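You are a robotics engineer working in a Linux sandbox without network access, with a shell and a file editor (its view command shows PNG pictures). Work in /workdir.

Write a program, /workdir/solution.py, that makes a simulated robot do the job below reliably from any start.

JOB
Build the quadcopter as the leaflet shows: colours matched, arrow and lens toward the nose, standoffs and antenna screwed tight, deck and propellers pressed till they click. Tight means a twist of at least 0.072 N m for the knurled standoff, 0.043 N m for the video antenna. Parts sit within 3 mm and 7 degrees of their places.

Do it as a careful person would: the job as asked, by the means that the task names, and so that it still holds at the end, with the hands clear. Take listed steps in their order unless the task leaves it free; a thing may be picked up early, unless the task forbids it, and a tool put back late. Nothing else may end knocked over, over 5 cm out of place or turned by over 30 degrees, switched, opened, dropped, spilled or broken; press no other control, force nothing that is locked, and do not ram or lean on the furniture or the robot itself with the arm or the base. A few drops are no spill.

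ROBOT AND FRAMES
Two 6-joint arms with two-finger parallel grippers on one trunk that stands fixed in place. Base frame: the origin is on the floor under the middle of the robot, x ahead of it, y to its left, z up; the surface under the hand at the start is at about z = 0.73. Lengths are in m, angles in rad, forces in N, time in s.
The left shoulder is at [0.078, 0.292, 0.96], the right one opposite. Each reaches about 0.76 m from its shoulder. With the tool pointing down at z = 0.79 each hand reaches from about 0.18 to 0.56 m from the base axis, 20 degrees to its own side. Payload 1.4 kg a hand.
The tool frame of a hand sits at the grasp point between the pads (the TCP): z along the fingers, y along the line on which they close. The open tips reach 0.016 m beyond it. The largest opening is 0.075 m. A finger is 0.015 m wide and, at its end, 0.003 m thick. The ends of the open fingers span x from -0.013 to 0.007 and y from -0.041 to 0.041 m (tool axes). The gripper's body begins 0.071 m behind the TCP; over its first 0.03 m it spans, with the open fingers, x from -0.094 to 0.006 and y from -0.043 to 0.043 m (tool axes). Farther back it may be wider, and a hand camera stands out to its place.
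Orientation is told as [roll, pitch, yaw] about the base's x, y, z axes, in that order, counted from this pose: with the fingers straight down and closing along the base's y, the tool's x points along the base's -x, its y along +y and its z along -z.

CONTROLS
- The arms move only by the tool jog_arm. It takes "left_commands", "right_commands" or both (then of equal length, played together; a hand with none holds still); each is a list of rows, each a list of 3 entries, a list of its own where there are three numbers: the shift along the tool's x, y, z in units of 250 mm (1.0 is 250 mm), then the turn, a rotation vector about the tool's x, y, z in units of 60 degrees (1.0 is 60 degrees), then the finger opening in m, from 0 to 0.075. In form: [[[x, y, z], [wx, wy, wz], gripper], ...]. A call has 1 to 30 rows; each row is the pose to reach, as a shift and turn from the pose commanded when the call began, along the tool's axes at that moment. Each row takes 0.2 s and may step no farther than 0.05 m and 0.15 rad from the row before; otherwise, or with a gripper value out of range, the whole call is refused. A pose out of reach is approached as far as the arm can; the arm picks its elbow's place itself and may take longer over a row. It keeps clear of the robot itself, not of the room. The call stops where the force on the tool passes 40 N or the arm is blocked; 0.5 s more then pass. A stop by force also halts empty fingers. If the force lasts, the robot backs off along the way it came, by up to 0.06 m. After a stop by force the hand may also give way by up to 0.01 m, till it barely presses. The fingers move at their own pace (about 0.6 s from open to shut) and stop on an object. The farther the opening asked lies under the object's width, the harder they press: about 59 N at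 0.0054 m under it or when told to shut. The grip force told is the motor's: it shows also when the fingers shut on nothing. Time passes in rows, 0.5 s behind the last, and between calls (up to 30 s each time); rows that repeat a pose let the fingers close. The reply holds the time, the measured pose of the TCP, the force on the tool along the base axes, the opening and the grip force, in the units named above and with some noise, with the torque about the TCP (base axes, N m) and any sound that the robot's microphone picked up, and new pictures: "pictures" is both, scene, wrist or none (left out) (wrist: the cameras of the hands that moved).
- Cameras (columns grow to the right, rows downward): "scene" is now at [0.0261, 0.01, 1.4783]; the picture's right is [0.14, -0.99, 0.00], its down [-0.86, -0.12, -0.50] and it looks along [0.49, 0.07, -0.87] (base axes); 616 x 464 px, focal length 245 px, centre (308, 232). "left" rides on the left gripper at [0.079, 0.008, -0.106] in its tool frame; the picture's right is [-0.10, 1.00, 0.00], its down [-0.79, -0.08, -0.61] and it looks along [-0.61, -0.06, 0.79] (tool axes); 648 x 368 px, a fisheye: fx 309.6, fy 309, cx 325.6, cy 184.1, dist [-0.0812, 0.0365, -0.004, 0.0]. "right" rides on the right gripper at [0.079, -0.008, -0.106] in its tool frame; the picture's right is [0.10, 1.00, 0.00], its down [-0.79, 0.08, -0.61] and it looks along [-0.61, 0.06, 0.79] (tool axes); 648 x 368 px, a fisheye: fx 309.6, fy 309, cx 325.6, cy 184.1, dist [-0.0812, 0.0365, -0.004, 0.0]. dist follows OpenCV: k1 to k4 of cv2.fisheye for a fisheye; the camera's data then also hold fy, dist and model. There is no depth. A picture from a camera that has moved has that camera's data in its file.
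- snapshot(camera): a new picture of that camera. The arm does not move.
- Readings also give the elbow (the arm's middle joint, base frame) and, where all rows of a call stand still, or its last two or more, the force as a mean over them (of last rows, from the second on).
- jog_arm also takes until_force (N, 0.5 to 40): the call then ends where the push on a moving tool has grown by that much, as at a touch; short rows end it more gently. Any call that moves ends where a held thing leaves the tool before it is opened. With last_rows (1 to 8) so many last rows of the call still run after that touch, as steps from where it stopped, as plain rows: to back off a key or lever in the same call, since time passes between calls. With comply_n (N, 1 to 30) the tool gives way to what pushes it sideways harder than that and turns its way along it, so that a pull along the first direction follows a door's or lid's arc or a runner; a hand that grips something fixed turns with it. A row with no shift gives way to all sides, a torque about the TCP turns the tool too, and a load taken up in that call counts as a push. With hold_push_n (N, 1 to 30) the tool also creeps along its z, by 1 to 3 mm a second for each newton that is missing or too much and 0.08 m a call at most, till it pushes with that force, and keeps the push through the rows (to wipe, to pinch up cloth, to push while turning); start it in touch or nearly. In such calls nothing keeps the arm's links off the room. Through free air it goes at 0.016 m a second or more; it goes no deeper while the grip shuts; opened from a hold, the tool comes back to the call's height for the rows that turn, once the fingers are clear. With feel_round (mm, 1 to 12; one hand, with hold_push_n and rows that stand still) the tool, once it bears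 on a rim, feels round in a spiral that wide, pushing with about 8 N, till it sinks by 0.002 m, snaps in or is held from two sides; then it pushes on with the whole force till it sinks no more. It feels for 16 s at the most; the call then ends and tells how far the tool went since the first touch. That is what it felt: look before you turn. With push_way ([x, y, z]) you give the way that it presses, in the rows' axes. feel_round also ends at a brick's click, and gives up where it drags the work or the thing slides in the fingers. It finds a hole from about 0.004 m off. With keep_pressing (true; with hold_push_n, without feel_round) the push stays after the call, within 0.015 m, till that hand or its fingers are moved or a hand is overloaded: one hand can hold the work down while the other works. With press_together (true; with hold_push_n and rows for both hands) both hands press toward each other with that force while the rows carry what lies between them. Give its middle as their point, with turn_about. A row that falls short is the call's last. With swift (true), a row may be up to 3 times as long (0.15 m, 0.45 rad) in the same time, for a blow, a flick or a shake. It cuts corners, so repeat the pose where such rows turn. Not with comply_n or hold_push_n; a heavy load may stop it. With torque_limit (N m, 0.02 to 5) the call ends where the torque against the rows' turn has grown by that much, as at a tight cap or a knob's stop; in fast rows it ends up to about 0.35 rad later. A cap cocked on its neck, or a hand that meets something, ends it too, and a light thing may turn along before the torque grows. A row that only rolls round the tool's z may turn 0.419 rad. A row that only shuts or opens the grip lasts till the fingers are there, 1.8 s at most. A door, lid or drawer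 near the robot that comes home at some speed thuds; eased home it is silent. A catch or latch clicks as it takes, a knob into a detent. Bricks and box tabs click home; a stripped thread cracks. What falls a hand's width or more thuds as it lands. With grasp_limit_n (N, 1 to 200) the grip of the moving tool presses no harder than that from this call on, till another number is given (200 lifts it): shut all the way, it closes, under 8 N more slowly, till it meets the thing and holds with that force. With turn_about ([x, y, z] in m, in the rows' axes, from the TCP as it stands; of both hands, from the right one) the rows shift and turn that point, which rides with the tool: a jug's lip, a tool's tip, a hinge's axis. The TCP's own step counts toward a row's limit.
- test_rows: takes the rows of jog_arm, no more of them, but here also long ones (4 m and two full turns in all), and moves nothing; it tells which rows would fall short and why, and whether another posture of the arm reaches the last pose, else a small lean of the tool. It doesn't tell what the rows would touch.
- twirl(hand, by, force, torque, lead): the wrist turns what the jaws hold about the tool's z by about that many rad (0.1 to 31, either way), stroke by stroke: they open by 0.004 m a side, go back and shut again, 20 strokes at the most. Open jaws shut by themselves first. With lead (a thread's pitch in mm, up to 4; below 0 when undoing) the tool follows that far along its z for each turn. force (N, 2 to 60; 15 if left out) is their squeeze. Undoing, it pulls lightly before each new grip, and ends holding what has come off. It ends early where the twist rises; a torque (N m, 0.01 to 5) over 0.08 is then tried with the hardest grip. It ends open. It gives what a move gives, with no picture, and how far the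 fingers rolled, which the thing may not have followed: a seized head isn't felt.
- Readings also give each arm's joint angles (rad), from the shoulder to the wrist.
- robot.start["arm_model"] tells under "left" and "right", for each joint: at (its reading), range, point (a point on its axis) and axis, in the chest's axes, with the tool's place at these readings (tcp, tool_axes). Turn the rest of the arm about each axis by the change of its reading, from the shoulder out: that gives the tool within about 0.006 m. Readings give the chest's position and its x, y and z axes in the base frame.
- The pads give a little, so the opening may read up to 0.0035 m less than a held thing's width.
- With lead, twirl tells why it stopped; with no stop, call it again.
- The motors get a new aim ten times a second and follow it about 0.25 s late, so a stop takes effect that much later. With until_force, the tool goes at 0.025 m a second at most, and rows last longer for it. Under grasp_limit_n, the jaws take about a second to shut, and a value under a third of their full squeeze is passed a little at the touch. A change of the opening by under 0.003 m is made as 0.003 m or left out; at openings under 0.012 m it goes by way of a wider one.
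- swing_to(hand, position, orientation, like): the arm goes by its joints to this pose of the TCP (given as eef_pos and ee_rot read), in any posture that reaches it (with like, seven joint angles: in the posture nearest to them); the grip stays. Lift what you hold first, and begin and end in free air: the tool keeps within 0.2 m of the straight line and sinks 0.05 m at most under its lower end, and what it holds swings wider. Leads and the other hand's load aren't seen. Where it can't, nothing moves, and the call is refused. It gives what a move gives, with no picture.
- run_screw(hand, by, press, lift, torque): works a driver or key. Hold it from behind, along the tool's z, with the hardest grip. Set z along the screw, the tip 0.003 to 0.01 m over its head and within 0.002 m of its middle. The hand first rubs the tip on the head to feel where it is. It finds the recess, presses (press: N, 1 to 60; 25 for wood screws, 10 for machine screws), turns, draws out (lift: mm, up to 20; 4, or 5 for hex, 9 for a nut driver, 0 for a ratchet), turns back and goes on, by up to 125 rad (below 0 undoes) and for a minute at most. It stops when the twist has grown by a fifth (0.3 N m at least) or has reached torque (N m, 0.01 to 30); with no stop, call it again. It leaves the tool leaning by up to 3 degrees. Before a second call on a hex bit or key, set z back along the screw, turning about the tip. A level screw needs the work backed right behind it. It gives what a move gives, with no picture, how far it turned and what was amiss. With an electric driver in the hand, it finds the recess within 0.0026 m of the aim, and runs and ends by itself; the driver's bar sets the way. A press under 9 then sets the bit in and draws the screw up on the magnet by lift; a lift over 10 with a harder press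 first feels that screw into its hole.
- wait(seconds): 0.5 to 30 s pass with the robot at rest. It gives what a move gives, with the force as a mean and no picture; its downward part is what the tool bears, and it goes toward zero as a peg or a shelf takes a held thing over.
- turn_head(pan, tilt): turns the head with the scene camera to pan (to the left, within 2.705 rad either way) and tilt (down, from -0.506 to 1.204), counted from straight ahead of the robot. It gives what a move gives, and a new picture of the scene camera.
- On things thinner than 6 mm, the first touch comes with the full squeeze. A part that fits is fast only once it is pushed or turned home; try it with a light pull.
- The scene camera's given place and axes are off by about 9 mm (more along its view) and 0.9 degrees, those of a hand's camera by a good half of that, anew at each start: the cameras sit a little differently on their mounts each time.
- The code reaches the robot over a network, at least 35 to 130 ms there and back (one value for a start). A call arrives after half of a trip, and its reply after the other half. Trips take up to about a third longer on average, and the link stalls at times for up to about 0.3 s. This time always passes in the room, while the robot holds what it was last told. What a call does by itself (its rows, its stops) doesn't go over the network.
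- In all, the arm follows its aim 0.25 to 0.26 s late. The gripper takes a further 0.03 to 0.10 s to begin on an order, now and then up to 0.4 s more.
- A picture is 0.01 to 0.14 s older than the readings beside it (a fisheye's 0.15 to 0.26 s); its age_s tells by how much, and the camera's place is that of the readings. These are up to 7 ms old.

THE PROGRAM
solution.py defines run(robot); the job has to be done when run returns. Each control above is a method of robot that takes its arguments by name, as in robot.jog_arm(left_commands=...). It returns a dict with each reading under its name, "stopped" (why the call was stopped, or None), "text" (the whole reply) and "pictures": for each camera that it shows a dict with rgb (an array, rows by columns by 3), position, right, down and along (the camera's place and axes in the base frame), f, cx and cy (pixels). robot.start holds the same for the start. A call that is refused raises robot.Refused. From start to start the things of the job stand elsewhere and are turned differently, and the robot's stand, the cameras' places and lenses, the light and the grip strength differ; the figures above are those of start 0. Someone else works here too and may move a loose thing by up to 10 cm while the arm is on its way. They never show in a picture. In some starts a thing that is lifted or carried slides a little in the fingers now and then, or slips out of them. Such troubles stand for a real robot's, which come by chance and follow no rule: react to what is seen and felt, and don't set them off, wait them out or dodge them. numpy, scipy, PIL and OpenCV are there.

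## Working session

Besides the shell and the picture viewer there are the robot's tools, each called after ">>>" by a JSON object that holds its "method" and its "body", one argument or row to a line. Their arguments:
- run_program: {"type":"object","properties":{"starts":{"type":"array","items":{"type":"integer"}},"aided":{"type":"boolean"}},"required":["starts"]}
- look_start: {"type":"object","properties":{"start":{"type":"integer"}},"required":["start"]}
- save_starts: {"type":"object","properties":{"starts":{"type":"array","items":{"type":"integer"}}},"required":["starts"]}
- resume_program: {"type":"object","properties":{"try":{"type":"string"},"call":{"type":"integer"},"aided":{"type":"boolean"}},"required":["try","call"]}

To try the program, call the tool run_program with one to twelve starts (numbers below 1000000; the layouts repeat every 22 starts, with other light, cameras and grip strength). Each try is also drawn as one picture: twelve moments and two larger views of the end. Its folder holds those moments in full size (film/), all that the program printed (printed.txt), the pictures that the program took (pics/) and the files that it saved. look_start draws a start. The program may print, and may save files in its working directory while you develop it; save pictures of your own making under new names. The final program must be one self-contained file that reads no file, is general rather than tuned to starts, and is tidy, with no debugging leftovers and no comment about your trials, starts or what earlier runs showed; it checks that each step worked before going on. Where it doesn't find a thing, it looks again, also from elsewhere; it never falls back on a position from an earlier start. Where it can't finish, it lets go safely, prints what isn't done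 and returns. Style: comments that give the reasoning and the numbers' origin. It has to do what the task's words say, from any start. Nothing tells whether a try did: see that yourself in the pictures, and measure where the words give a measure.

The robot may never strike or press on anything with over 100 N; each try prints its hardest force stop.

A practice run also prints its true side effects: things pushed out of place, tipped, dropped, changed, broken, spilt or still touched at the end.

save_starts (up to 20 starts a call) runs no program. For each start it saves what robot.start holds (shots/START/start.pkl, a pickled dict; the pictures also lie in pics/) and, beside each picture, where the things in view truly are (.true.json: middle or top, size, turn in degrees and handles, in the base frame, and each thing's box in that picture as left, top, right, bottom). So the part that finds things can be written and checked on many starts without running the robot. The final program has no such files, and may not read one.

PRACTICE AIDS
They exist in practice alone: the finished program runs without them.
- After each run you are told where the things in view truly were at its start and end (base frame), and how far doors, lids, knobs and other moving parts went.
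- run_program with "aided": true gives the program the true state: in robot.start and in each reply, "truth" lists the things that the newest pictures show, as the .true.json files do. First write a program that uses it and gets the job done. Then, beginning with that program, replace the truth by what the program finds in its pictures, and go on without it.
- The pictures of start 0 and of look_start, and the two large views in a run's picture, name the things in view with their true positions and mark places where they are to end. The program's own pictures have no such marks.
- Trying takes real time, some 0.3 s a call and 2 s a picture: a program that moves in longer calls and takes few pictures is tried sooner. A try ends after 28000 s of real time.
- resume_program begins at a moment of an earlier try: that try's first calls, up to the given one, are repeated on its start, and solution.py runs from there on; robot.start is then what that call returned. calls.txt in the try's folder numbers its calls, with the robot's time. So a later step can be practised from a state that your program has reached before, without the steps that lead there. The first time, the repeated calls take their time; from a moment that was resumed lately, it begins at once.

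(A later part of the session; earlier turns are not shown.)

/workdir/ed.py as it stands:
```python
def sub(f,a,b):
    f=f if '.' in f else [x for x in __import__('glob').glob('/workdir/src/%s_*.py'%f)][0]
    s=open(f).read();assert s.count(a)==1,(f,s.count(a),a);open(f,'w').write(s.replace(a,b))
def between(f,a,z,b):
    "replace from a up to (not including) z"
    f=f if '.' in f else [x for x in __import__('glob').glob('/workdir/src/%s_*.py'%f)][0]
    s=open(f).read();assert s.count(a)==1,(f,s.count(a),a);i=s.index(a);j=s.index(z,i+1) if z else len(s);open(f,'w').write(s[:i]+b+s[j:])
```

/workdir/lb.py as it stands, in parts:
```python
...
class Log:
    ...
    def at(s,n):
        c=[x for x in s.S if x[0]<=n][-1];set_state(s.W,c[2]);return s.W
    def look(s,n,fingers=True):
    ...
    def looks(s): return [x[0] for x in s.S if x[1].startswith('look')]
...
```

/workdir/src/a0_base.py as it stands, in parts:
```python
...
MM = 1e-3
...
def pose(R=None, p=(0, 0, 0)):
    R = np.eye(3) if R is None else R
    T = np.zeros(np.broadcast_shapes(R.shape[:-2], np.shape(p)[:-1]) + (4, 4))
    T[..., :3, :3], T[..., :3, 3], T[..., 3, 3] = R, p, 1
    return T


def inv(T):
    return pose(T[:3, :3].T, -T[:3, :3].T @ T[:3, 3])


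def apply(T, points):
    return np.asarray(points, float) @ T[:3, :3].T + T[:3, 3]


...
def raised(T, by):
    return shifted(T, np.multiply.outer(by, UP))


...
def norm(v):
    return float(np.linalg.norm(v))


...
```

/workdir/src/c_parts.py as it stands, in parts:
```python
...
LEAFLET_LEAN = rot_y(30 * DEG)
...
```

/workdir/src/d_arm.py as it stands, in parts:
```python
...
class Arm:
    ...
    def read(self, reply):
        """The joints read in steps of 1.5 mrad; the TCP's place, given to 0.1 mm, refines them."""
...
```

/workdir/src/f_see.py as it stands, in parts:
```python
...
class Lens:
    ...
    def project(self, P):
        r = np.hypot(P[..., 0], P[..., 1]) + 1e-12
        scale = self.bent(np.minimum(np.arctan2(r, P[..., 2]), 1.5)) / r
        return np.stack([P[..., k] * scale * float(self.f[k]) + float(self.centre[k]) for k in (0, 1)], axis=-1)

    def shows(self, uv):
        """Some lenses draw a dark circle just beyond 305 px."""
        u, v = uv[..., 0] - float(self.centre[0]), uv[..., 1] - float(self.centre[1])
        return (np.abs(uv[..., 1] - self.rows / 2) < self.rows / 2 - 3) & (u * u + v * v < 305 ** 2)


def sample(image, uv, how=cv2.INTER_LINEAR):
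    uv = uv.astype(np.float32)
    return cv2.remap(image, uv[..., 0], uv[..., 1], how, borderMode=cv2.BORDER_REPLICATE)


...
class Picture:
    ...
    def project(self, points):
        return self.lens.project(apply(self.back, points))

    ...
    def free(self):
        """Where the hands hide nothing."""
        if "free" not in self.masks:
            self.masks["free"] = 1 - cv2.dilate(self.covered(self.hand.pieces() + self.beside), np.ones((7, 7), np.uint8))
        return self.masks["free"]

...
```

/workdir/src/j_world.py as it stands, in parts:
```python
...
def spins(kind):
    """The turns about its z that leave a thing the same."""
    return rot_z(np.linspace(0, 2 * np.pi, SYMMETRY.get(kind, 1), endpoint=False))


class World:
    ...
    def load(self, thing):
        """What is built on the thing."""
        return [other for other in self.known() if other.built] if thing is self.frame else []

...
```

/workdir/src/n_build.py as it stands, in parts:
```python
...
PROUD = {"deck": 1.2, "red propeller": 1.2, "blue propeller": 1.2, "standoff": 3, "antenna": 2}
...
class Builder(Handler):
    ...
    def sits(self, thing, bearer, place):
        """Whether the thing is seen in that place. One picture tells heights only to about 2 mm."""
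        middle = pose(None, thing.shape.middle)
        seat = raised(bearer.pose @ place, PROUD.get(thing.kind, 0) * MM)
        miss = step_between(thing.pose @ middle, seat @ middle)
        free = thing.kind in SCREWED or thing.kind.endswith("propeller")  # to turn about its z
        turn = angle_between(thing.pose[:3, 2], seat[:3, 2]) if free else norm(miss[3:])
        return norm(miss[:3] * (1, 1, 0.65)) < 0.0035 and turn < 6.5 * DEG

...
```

```bash
cd /workdir; cat > e1.py <<'EOF'
from ed import *
sub('n','''        seat = raised(bearer.pose @ place, PROUD.get(thing.kind, 0) * MM)
''','''        seats = raised(bearer.pose @ place @ pose(spins(thing.kind)), PROUD.get(thing.kind, 0) * MM)
        seat = max(seats, key=lambda seat: (seat * thing.pose)[:3, :3].sum())
''')
EOF
./py e1.py; cat o1.txt | tail -5; cat mock.py | head -60; timeout 400 ./py mock.py 47 | tail -8
```

```text
46 cpu 63 robot 1314 593 110 frame:l8/6> l8/6> r0/2 site [0.37 0.05] -90 | arm:l0/3 | arm:l21/8 | arm:l0/3 | arm:l22/5 | plate:r10/3 | stand:r45/17> r0/3 L3.7 | stand:r0/21> l37/13> r0/3 L3.7 | stand:r45/16> r0/3 R3.7 | stand:r30/25> l37/13> l0/3 L3.7 | board:r22/13> r7/4 | contr:r0/3 | recei:r22/4 | camer:r15/2 | anten:r1/3 R3.7 | deck:r30/11 | batte:r7/2 | prope:l37/8 | prope:l15/5 | prope:l7/3 | prope:l7/4
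# kinematic mock: perfect knowledge, no pictures; checks planning on surveyed layouts
exec(open('boot.py').read())
class Fake:
    class Refused(Exception): pass
    def __init__(s):
        s.start=pickle.load(open('shots/0/start.pkl','rb'));s.arms={n:Arm(n,s.start) for n in('left','right')};s.t=0;s.calls=0;s.pics=0
        for a in s.arms.values(): a.gap=.075
    def reply(s):
        r={'stopped':None,'text':'','pictures':{},'clock':s.t}
        for n,a in s.arms.items():
            r.update({n+'_joint angles':np.insert(a.q,2,0),n+'_eef_pos':a.forward(a.q)[:3,3],n+'_finger_gap':a.gap,n+'_finger_force':0,n+'_ft_force':[0,0,0],n+'_wrist_torque':[0,0,0]})
        return r
    def wait(s,seconds): s.t+=seconds;s.calls+=1;return s.reply()
    def jog_arm(s,**kw):
        s.calls+=1
        for n,a in s.arms.items():
            rows=kw.get(n+'_commands')
            if not rows: continue
            T0=a.forward(a.aim);last=T0
            for p,w,g in rows:
                T=T0@pose(rot_of(np.array(w)*60*DEG),np.array(p)*.25);d=step_between(last,T);assert norm(d[:3])<.05 and norm(d[3:])<.15;last=T
                a.aim=a.inverse(T);tr=a.trail(a.q);a.q=np.clip(a.q,a.aim-tr,a.aim+tr)
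                assert (a.q>JOINT_LOW).all() and (a.q<JOINT_HIGH).all(),a.q
                s.check(n,a)
            a.gap=g if g>0 else s.width-.001;s.t+=.2*len(rows)+.5
        return s.reply()
    def check(s,n,a):
        h=s.B.hands[n=='right']
        if s.B.task and s.B.task.built and not s.B.task.fast and s.B.task.kind in SCREWED and a.gap<.02: return
        T=h.pose_at(a.q);key=(h.held,tuple(np.round(t.pose[:2,3],3).tobytes() for t in s.B.world.known(h.held)))
        if getattr(s,'key',None)!=key: s.key=key;s.ground=s.B.world.ground(h.held)
        P=apply(T,SKIN[:,:3]+np.outer(SKIN[:,3],(0,max(a.gap,h.arm.opening,.005)/2+.001,0)));c=s.ground.cells(P);d=(s.ground.top[c]*1e-4+TABLE-P[:,2])
        if d.max()>.004: s.hits.append((round(d.max()*1000),P[d.argmax()].round(2).tolist()))
class Mock(Builder):
    def look(s,hand): s.robot.pics+=1;s.present()
    def sight(s,*a): return True
    def find(s,*a): pass
    def sits(s,*a): return True
    def rake(s,hand,thing,grip,by): s.log.append('rake%.0f'%(norm(by)*1000));super().rake(hand,thing,grip,by);thing.found=True
    def best_stroke(s,thing,gap): r=super().best_stroke(thing,gap);s.log.append('%s%.1f'%(r[0].name[0].upper(),r[2]));s.robot.width=PINCHES[thing.kind][0][2]*MM;return r
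    def bend(s,*a): return np.zeros(6)
    def twist(s,hand,thing,by,force,**o): r=super().twist(hand,thing,by,force,**o);r['stopped']=bool(o);return r
    def check_hold(s,*a): pass
    def press(s,*a): return True
    def grasp(s,thing,weigh):
        def w(p):
            plan=weigh(p);s.robot.width=plan.width
            if plan.hand: s.log.append('%s%.0f/%.0f%s'%(plan.hand.name[0],np.degrees(np.arccos(-(thing.pose@plan.grip)[2,2])),plan.cost,'' if plan.number is not None else '>'))
            return plan
        return super().grasp(thing,w)
if __name__=='__main__':
  World.observe=lambda *a:None
  for st in map(int,sys.argv[1:]):
    R=Fake();B=R.B=Mock(R);set_state(B.world,pickle.load(open(f'v/w{st}.pkl','rb')));B.present();W=B.world;t0=time.time();out=[]
    for k,T,lean in truth(st):
        t=next((t for t in W.all(k) if not t.found),None)
        if t and len(W.all(k))==1: t.put(None,T,STILL);t.found=True
    for step in ['frame']+[k for k in STEPS for _ in range(KINDS[k])]:
        B.log=[];R.hits=[]
        try:
47 cpu 77 robot 1435 644 120 frame:r4/7> r0/2 site [ 0.37 -0.05] -90 | arm:l7/3 | arm:l43/9 | arm:l32/8 | arm:l8/3 | plate:r0/3 | stand:r45/14> l0/3 R3.7 | stand:r8/20> l37/13> l0/3 R3.7 | stand:r45/51> l0/20> l37/13> l0/3 L3.7 | stand:r9/25> l37/14> l0/4 R3.7 | board:r37/12> l8/4 | contr:l15/3 | recei:rake120 r38/5 | camer:r30/8> r0/2 | anten:r15/9> l0/3 L3.7 | deck:r3/2 | batte:r15/2 | prope:l23/4 | prope:l30/5 | prope:l8/3 | prope:l37/5
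```

```bash
cd /workdir; cat > e2.py <<'EOF'
exec(open('lb.py').read())
L=Log('019_66');W=L.at(900);T=W.leaflet.pose@pose(LEAFLET_LEAN)
u,v=np.meshgrid(np.linspace(215,-215,1400),np.linspace(300,-3,986));P=apply(T,np.dstack([0*u,u,v])*MM)
best=[]
for n in L.looks():
    W=L.at(n);c=[x for x in L.S if x[0]<=n and x[1].startswith('look')][-1];h=W.hands[c[1]=='look right'];cam=h.camera.pose
    Q=apply(inv(cam),P[::200,::280].reshape(-1,3));ok=(np.abs(Q[:,0]/Q[:,2])<1.2)&(np.abs(Q[:,1]/Q[:,2])<.6)&(Q[:,2]>0);best.append((ok.mean()/np.linalg.norm(Q,axis=1).mean(),n))
print(sorted(best)[-6:])
r=pickle.load(open('shots/6/start.pkl','rb'))
EOF
./py e2.py; ls v | head -50; ls runs/019_start68/film | tail -4
```

```text
[(np.float64(1.3604982339359941), 733), (np.float64(1.8769232969918768), 971), (np.float64(1.9465336057861988), 979), (np.float64(1.9519148639033064), 999), (np.float64(1.9658186427150643), 984), (np.float64(1.970051856435944), 1005)]
a.png
arm.pkl
b.png
battery.pkl
cam.pkl
cam0.pkl
cam1.pkl
chain.pkl
deck.pkl
fc.pkl
fing.pkl
frame.pkl
frame2.pkl
green.pkl
left.png
m1.txt
m2.txt
o1
o1.txt
o2
o2.txt
obs.pkl
plate.pkl
prof
prop.pkl
px0.pkl
px1.pkl
reg_old.pkl
right.png
rx.pkl
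sc0.png
sc12.png
sc16.png
sc4.png
sc8.png
scan0.pkl
scan1.pkl
t2a.txt
t2b.txt
w0.pkl
w41.pkl
w44.pkl
w45.pkl
w46.pkl
w47.pkl
w48.pkl
w49.pkl
w5.pkl
w50.pkl
w51.pkl
08_1249s.png
09_1466s.png
10_1808s.png
11_2210s.png
```

```bash
cd /workdir; cat > e2.py <<'EOF'
exec(open('lb.py').read())
L=Log('019_66');W,h,p=L.look(984);T=W.leaflet.pose@pose(LEAFLET_LEAN)
u,v=np.meshgrid(np.linspace(215,-215,1300),np.linspace(300,-3,916));P=apply(T,np.dstack([0*u,u,v])*MM)
tot=0;wt=0
best=None;bw=np.zeros(u.shape)
for n in (979,984,999,1005,971):
    W,h,p=L.look(n);uv=p.project(P);w=p.lens.shows(uv)*sample(p.free(),uv,cv2.INTER_NEAREST)/np.linalg.norm(P-p.eye,axis=2);im=sample(p.rgb,uv,cv2.INTER_CUBIC)
    best=im if best is None else np.where((w>bw*1.15)[...,None],im,best);bw=np.where(w>bw*1.15,w,bw)
cv2.imwrite('v/a.png',best[...,::-1])
EOF
./py e2.py
```

```text
(no output)
```

View /workdir/v/a.png

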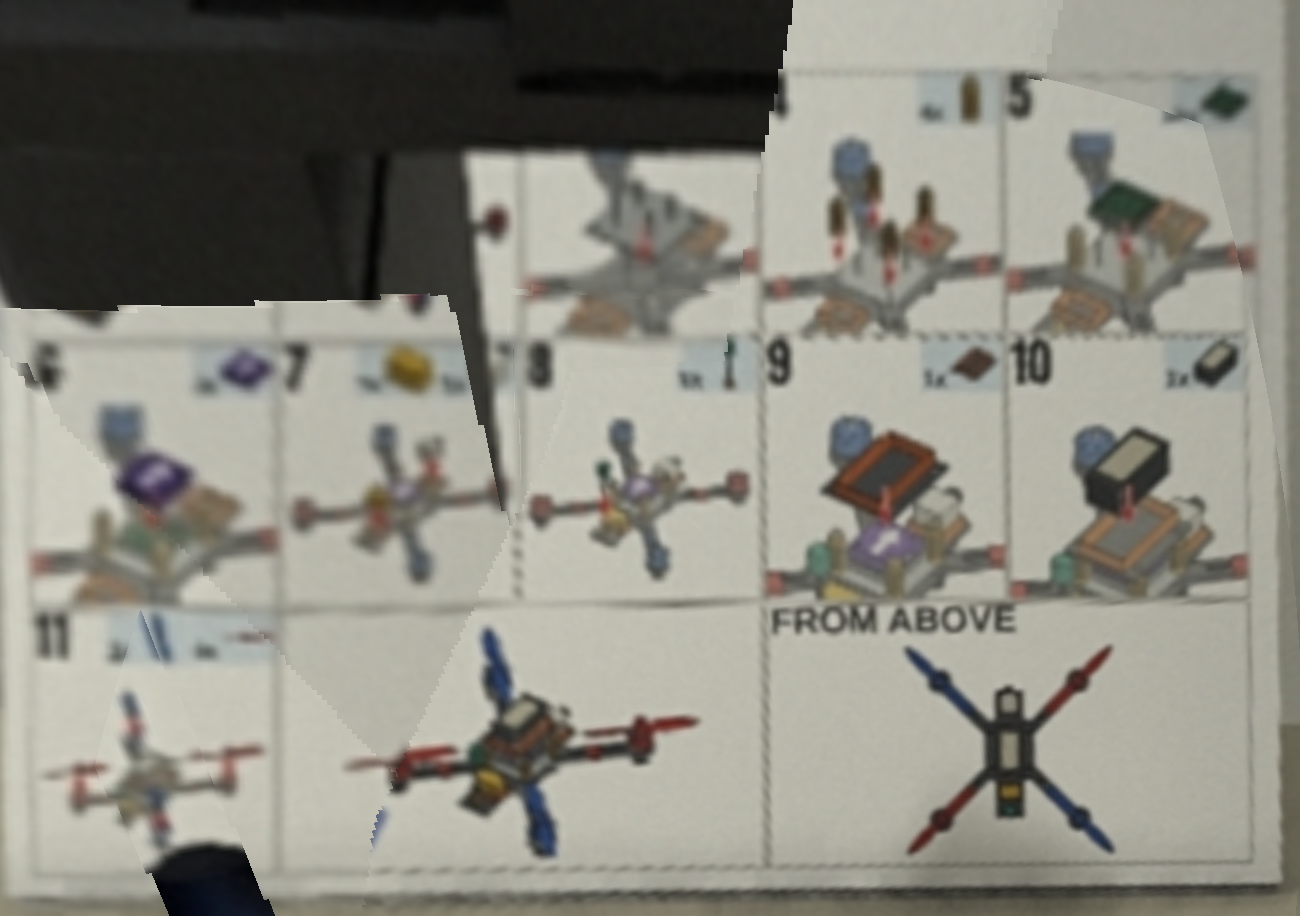

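```bash
cd /workdir && ./mk && wc -l solution.py src/*.py
```

```text
  2895 solution.py
   104 src/a0_base.py
    31 src/aa_paint.py
   100 src/b_solid.py
   136 src/c_parts.py
   166 src/d_arm.py
   188 src/e_belief.py
   273 src/f_see.py
   153 src/g_find.py
   136 src/h_ground.py
   102 src/i_grips.py
   305 src/j_world.py
   292 src/k_plan.py
   211 src/l_drive.py
   267 src/m_handle.py
   317 src/n_build.py
  5676 total
```

>>> {"method": "run_program", "body": {
  "starts": [111,114,118,123,126]
}}

```text
start 111: the program ran to its end; ended at 2062 s after 1056 calls; force stops 0; side effects: none; picture: runs/020_start111/film.png
truly, at the start (base frame, m): quadcopter frame middle [0.317, -0.045, 0.745], turned 61.0 degrees; red motor arm middle [0.215, 0.145, 0.748], turned 107.0 degrees; blue motor arm middle [0.426, 0.26, 0.754], turned 97.0 degrees; red motor arm middle [0.448, 0.41, 0.748], turned 115.0 degrees; blue motor arm middle [0.581, 0.315, 0.748], turned 179.0 degrees; arm clamp plate middle [0.196, -0.348, 0.743], turned 145.0 degrees; green power board middle [0.487, -0.093, 0.734], turned -47.0 degrees; flight controller middle [0.281, -0.334, 0.736], turned 178.0 degrees; nose camera middle [0.665, -0.41, 0.741], turned 132.0 degrees; radio receiver middle [0.555, -0.29, 0.739], turned -17.0 degrees; small flight battery middle [0.418, -0.343, 0.743], turned -78.0 degrees; red propeller middle [0.326, 0.329, 0.739], turned -18.0 degrees; blue propeller middle [0.209, 0.326, 0.739], turned -100.0 degrees; red propeller middle [0.347, 0.104, 0.739], turned 12.0 degrees; blue propeller middle [0.508, 0.078, 0.739], turned -173.0 degrees; knurled standoff middle [0.567, -0.182, 0.736], turned 179.0 degrees
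truly, at the end (base frame, m): quadcopter frame middle [0.377, -0.069, 0.746], turned 1.0 degrees; red motor arm middle [0.323, -0.119, 0.754], turned -135.0 degrees; blue motor arm middle [0.321, -0.011, 0.754], turned 136.0 degrees; red motor arm middle [0.429, -0.008, 0.754], turned 47.0 degrees; blue motor arm middle [0.432, -0.117, 0.754], turned -43.0 degrees; arm clamp plate middle [0.377, -0.064, 0.764], turned -89.0 degrees; green power board middle [0.377, -0.064, 0.758], turned 0.0 degrees; flight controller middle [0.378, -0.065, 0.769], turned 1.0 degrees; nose camera middle [0.376, 0.003, 0.757], turned 0.0 degrees; radio receiver middle [0.378, -0.118, 0.754], turned 2.0 degrees; small flight battery middle [0.376, -0.064, 0.801], turned 1.0 degrees; red propeller middle [0.287, -0.155, 0.779], turned 46.0 degrees; blue propeller middle [0.469, -0.151, 0.779], turned -43.0 degrees; red propeller middle [0.464, 0.028, 0.779], turned -134.0 degrees; blue propeller middle [0.285, 0.024, 0.779], turned 136.0 degrees; knurled standoff middle [0.353, -0.088, 0.772], turned -78.0 degrees
197 the fingers missed the standoff | 468 a finger met something at the standoff | 476 a finger met something at the standoff | 483 a finger met something at the standoff | 491 a finger met something at the standoff | 498 a finger met something at the standoff | 699 the standoff doesn't go on | Not done: standoff

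start 114: the program ran to its end; ended at 1896 s after 998 calls; force stops 0; side effects: none; picture: runs/020_start114/film.png
truly, at the start (base frame, m): quadcopter frame middle [0.468, 0.097, 0.745], turned 85.0 degrees; red motor arm middle [0.628, 0.126, 0.748], turned -127.0 degrees; blue motor arm middle [0.676, 0.396, 0.748], turned -21.0 degrees; red motor arm middle [0.5, 0.365, 0.754], turned 84.0 degrees; blue motor arm middle [0.377, 0.195, 0.748], turned 10.0 degrees; arm clamp plate middle [0.507, -0.039, 0.743], turned -42.0 degrees; green power board middle [0.34, 0.057, 0.734], turned -165.0 degrees; flight controller middle [0.356, -0.326, 0.736], turned 88.0 degrees; nose camera middle [0.366, -0.253, 0.741], turned 38.0 degrees; radio receiver middle [0.426, -0.055, 0.739], turned 94.0 degrees; small flight battery middle [0.764, -0.342, 0.743], turned -125.0 degrees; red propeller middle [0.391, 0.415, 0.739], turned -108.0 degrees; blue propeller middle [0.517, 0.536, 0.739], turned 97.0 degrees; red propeller middle [0.328, 0.321, 0.739], turned 99.0 degrees; blue propeller middle [0.745, 0.49, 0.739], turned 6.0 degrees; knurled standoff middle [0.457, -0.425, 0.736], turned -89.0 degrees
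truly, at the end (base frame, m): quadcopter frame middle [0.439, 0.158, 0.746], turned -18.0 degrees; red motor arm middle [0.372, 0.129, 0.754], turned -154.0 degrees; blue motor arm middle [0.406, 0.23, 0.754], turned 117.0 degrees; red motor arm middle [0.509, 0.196, 0.754], turned 26.0 degrees; blue motor arm middle [0.475, 0.094, 0.754], turned -64.0 degrees; arm clamp plate middle [0.442, 0.163, 0.764], turned -18.0 degrees; green power board middle [0.441, 0.164, 0.758], turned 162.0 degrees; flight controller middle [0.441, 0.164, 0.769], turned -18.0 degrees; nose camera middle [0.462, 0.226, 0.757], turned -18.0 degrees; radio receiver middle [0.424, 0.112, 0.754], turned 162.0 degrees; small flight battery middle [0.441, 0.163, 0.801], turned -18.0 degrees; red propeller middle [0.555, 0.219, 0.779], turned -154.0 degrees; blue propeller middle [0.383, 0.275, 0.779], turned 117.0 degrees; red propeller middle [0.327, 0.107, 0.779], turned -154.0 degrees; blue propeller middle [0.497, 0.048, 0.779], turned -63.0 degrees; knurled standoff middle [0.411, 0.147, 0.772], turned -127.0 degrees
584 no grip fits the standoff | 584 no grip fits the standoff | 584 no grip fits the standoff | 584 no grip fits the standoff | 584 no grip fits the standoff | 584 no grip fits the standoff | 584 no grip fits the standoff | Not done: standoff

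start 118: the program ran to its end; ended at 2167 s after 1098 calls; force stops 0; side effects: none; picture: runs/020_start118/film.png
truly, at the start (base frame, m): quadcopter frame middle [0.357, -0.031, 0.745], turned -10.0 degrees; red motor arm middle [0.529, 0.0, 0.748], turned -148.0 degrees; blue motor arm middle [0.502, 0.251, 0.748], turned 4.0 degrees; red motor arm middle [0.384, 0.153, 0.748], turned 0.0 degrees; blue motor arm middle [0.546, 0.146, 0.748], turned -175.0 degrees; arm clamp plate middle [0.286, -0.223, 0.746], turned 70.0 degrees; green power board middle [0.75, -0.465, 0.734], turned 113.0 degrees; flight controller middle [0.466, -0.09, 0.736], turned -159.0 degrees; nose camera middle [0.586, -0.349, 0.741], turned 110.0 degrees; radio receiver middle [0.659, -0.363, 0.739], turned 127.0 degrees; small flight battery middle [0.559, -0.133, 0.743], turned 118.0 degrees; red propeller middle [0.396, 0.434, 0.739], turned 167.0 degrees; blue propeller middle [0.413, 0.33, 0.739], turned -91.0 degrees; red propeller middle [0.591, 0.346, 0.739], turned -32.0 degrees; blue propeller middle [0.653, 0.219, 0.739], turned -88.0 degrees; knurled standoff middle [0.626, -0.43, 0.736], turned 168.0 degrees
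truly, at the end (base frame, m): quadcopter frame middle [0.364, -0.068, 0.746], turned 1.0 degrees; red motor arm middle [0.416, -0.008, 0.754], turned 47.0 degrees; blue motor arm middle [0.419, -0.116, 0.754], turned -44.0 degrees; red motor arm middle [0.311, -0.118, 0.754], turned -134.0 degrees; blue motor arm middle [0.308, -0.011, 0.754], turned 137.0 degrees; arm clamp plate middle [0.364, -0.063, 0.764], turned -179.0 degrees; green power board middle [0.364, -0.063, 0.758], turned -179.0 degrees; flight controller middle [0.364, -0.063, 0.769], turned 1.0 degrees; nose camera middle [0.362, 0.003, 0.757], turned 1.0 degrees; radio receiver middle [0.365, -0.117, 0.755], turned -179.0 degrees; small flight battery middle [0.364, -0.064, 0.801], turned -179.0 degrees; red propeller middle [0.276, -0.155, 0.779], turned -134.0 degrees; blue propeller middle [0.271, 0.023, 0.779], turned -43.0 degrees; red propeller middle [0.451, 0.029, 0.779], turned -133.0 degrees; blue propeller middle [0.455, -0.151, 0.779], turned -42.0 degrees; knurled standoff middle [0.34, -0.088, 0.772], turned 92.0 degrees
358 the standoff doesn't go on | The quadcopter is built.

start 123: the program ran to its end; ended at 1974 s after 1046 calls; force stops 0; side effects: none; picture: runs/020_start123/film.png
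truly, at the start (base frame, m): quadcopter frame middle [0.414, 0.174, 0.745], turned -171.0 degrees; red motor arm middle [0.297, 0.262, 0.748], turned 58.0 degrees; blue motor arm middle [0.343, 0.402, 0.748], turned 27.0 degrees; red motor arm middle [0.481, 0.359, 0.754], turned 99.0 degrees; blue motor arm middle [0.561, 0.187, 0.748], turned 49.0 degrees; arm clamp plate middle [0.374, -0.073, 0.745], turned -23.0 degrees; green power board middle [0.417, 0.026, 0.734], turned -81.0 degrees; flight controller middle [0.337, 0.025, 0.736], turned 66.0 degrees; nose camera middle [0.294, -0.034, 0.741], turned 51.0 degrees; radio receiver middle [0.468, 0.026, 0.739], turned -155.0 degrees; small flight battery middle [0.675, -0.3, 0.743], turned -18.0 degrees; red propeller middle [0.436, 0.534, 0.739], turned 171.0 degrees; blue propeller middle [0.722, 0.313, 0.739], turned 175.0 degrees; red propeller middle [0.298, 0.52, 0.739], turned -37.0 degrees; blue propeller middle [0.561, 0.484, 0.739], turned -5.0 degrees; knurled standoff middle [0.489, -0.253, 0.736], turned -110.0 degrees
truly, at the end (base frame, m): quadcopter frame middle [0.433, 0.167, 0.746], turned -10.0 degrees; red motor arm middle [0.496, 0.217, 0.754], turned 36.0 degrees; blue motor arm middle [0.388, 0.233, 0.754], turned 128.0 degrees; red motor arm middle [0.371, 0.128, 0.754], turned -144.0 degrees; blue motor arm middle [0.477, 0.109, 0.754], turned -56.0 degrees; arm clamp plate middle [0.433, 0.173, 0.764], turned -10.0 degrees; green power board middle [0.433, 0.174, 0.758], turned 171.0 degrees; flight controller middle [0.433, 0.173, 0.769], turned -9.0 degrees; nose camera middle [0.444, 0.238, 0.757], turned -10.0 degrees; radio receiver middle [0.424, 0.12, 0.755], turned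 170.0 degrees; small flight battery middle [0.433, 0.173, 0.801], turned 170.0 degrees; red propeller middle [0.33, 0.099, 0.779], turned -144.0 degrees; blue propeller middle [0.357, 0.274, 0.779], turned 126.0 degrees; red propeller middle [0.537, 0.246, 0.779], turned -144.0 degrees; blue propeller middle [0.505, 0.068, 0.779], turned -55.0 degrees; knurled standoff middle [0.406, 0.153, 0.772], turned 19.0 degrees
91 the red arm doesn't go on | 931 stopped in row 5 (left hand): the held thing left  | The quadcopter is built.

start 126: the program ran to its end; ended at 2120 s after 1060 calls; force stops 0; side effects: none; picture: runs/020_start126/film.png
truly, at the start (base frame, m): quadcopter frame middle [0.294, -0.031, 0.745], turned 10.0 degrees; red motor arm middle [0.563, 0.127, 0.748], turned 88.0 degrees; blue motor arm middle [0.259, 0.289, 0.748], turned 103.0 degrees; red motor arm middle [0.352, 0.151, 0.748], turned -17.0 degrees; blue motor arm middle [0.4, 0.332, 0.748], turned -6.0 degrees; arm clamp plate middle [0.256, -0.396, 0.75], turned -32.0 degrees; green power board middle [0.381, 0.007, 0.734], turned 119.0 degrees; flight controller middle [0.289, -0.368, 0.736], turned -87.0 degrees; nose camera middle [0.655, -0.434, 0.741], turned -81.0 degrees; radio receiver middle [0.298, -0.24, 0.739], turned -9.0 degrees; small flight battery middle [0.504, 0.009, 0.743], turned 33.0 degrees; red propeller middle [0.703, 0.418, 0.739], turned 17.0 degrees; blue propeller middle [0.355, 0.472, 0.739], turned -14.0 degrees; red propeller middle [0.54, 0.416, 0.739], turned 0.0 degrees; blue propeller middle [0.631, 0.276, 0.739], turned 126.0 degrees; knurled standoff middle [0.597, -0.363, 0.736], turned -17.0 degrees
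truly, at the end (base frame, m): quadcopter frame middle [0.366, 0.018, 0.746], turned -90.0 degrees; red motor arm middle [0.316, 0.071, 0.754], turned 137.0 degrees; blue motor arm middle [0.425, 0.072, 0.754], turned 45.0 degrees; red motor arm middle [0.425, -0.037, 0.754], turned -45.0 degrees; blue motor arm middle [0.318, -0.038, 0.754], turned -134.0 degrees; arm clamp plate middle [0.37, 0.018, 0.764], turned -90.0 degrees; green power board middle [0.37, 0.018, 0.758], turned -89.0 degrees; flight controller middle [0.371, 0.018, 0.769], turned -89.0 degrees; nose camera middle [0.438, 0.019, 0.757], turned -89.0 degrees; radio receiver middle [0.317, 0.017, 0.755], turned 91.0 degrees; small flight battery middle [0.371, 0.017, 0.801], turned 91.0 degrees; red propeller middle [0.461, -0.073, 0.779], turned -46.0 degrees; blue propeller middle [0.283, -0.074, 0.779], turned 46.0 degrees; red propeller middle [0.279, 0.105, 0.779], turned -44.0 degrees; blue propeller middle [0.46, 0.108, 0.779], turned 45.0 degrees; knurled standoff middle [0.395, -0.006, 0.772], turned 23.0 degrees
59 the frame has slipped out | 79 the frame has slipped out | 112 stopped in row 11 (left hand): the held thing left | 393 the standoff isn't where it was | The quadcopter is built.
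```

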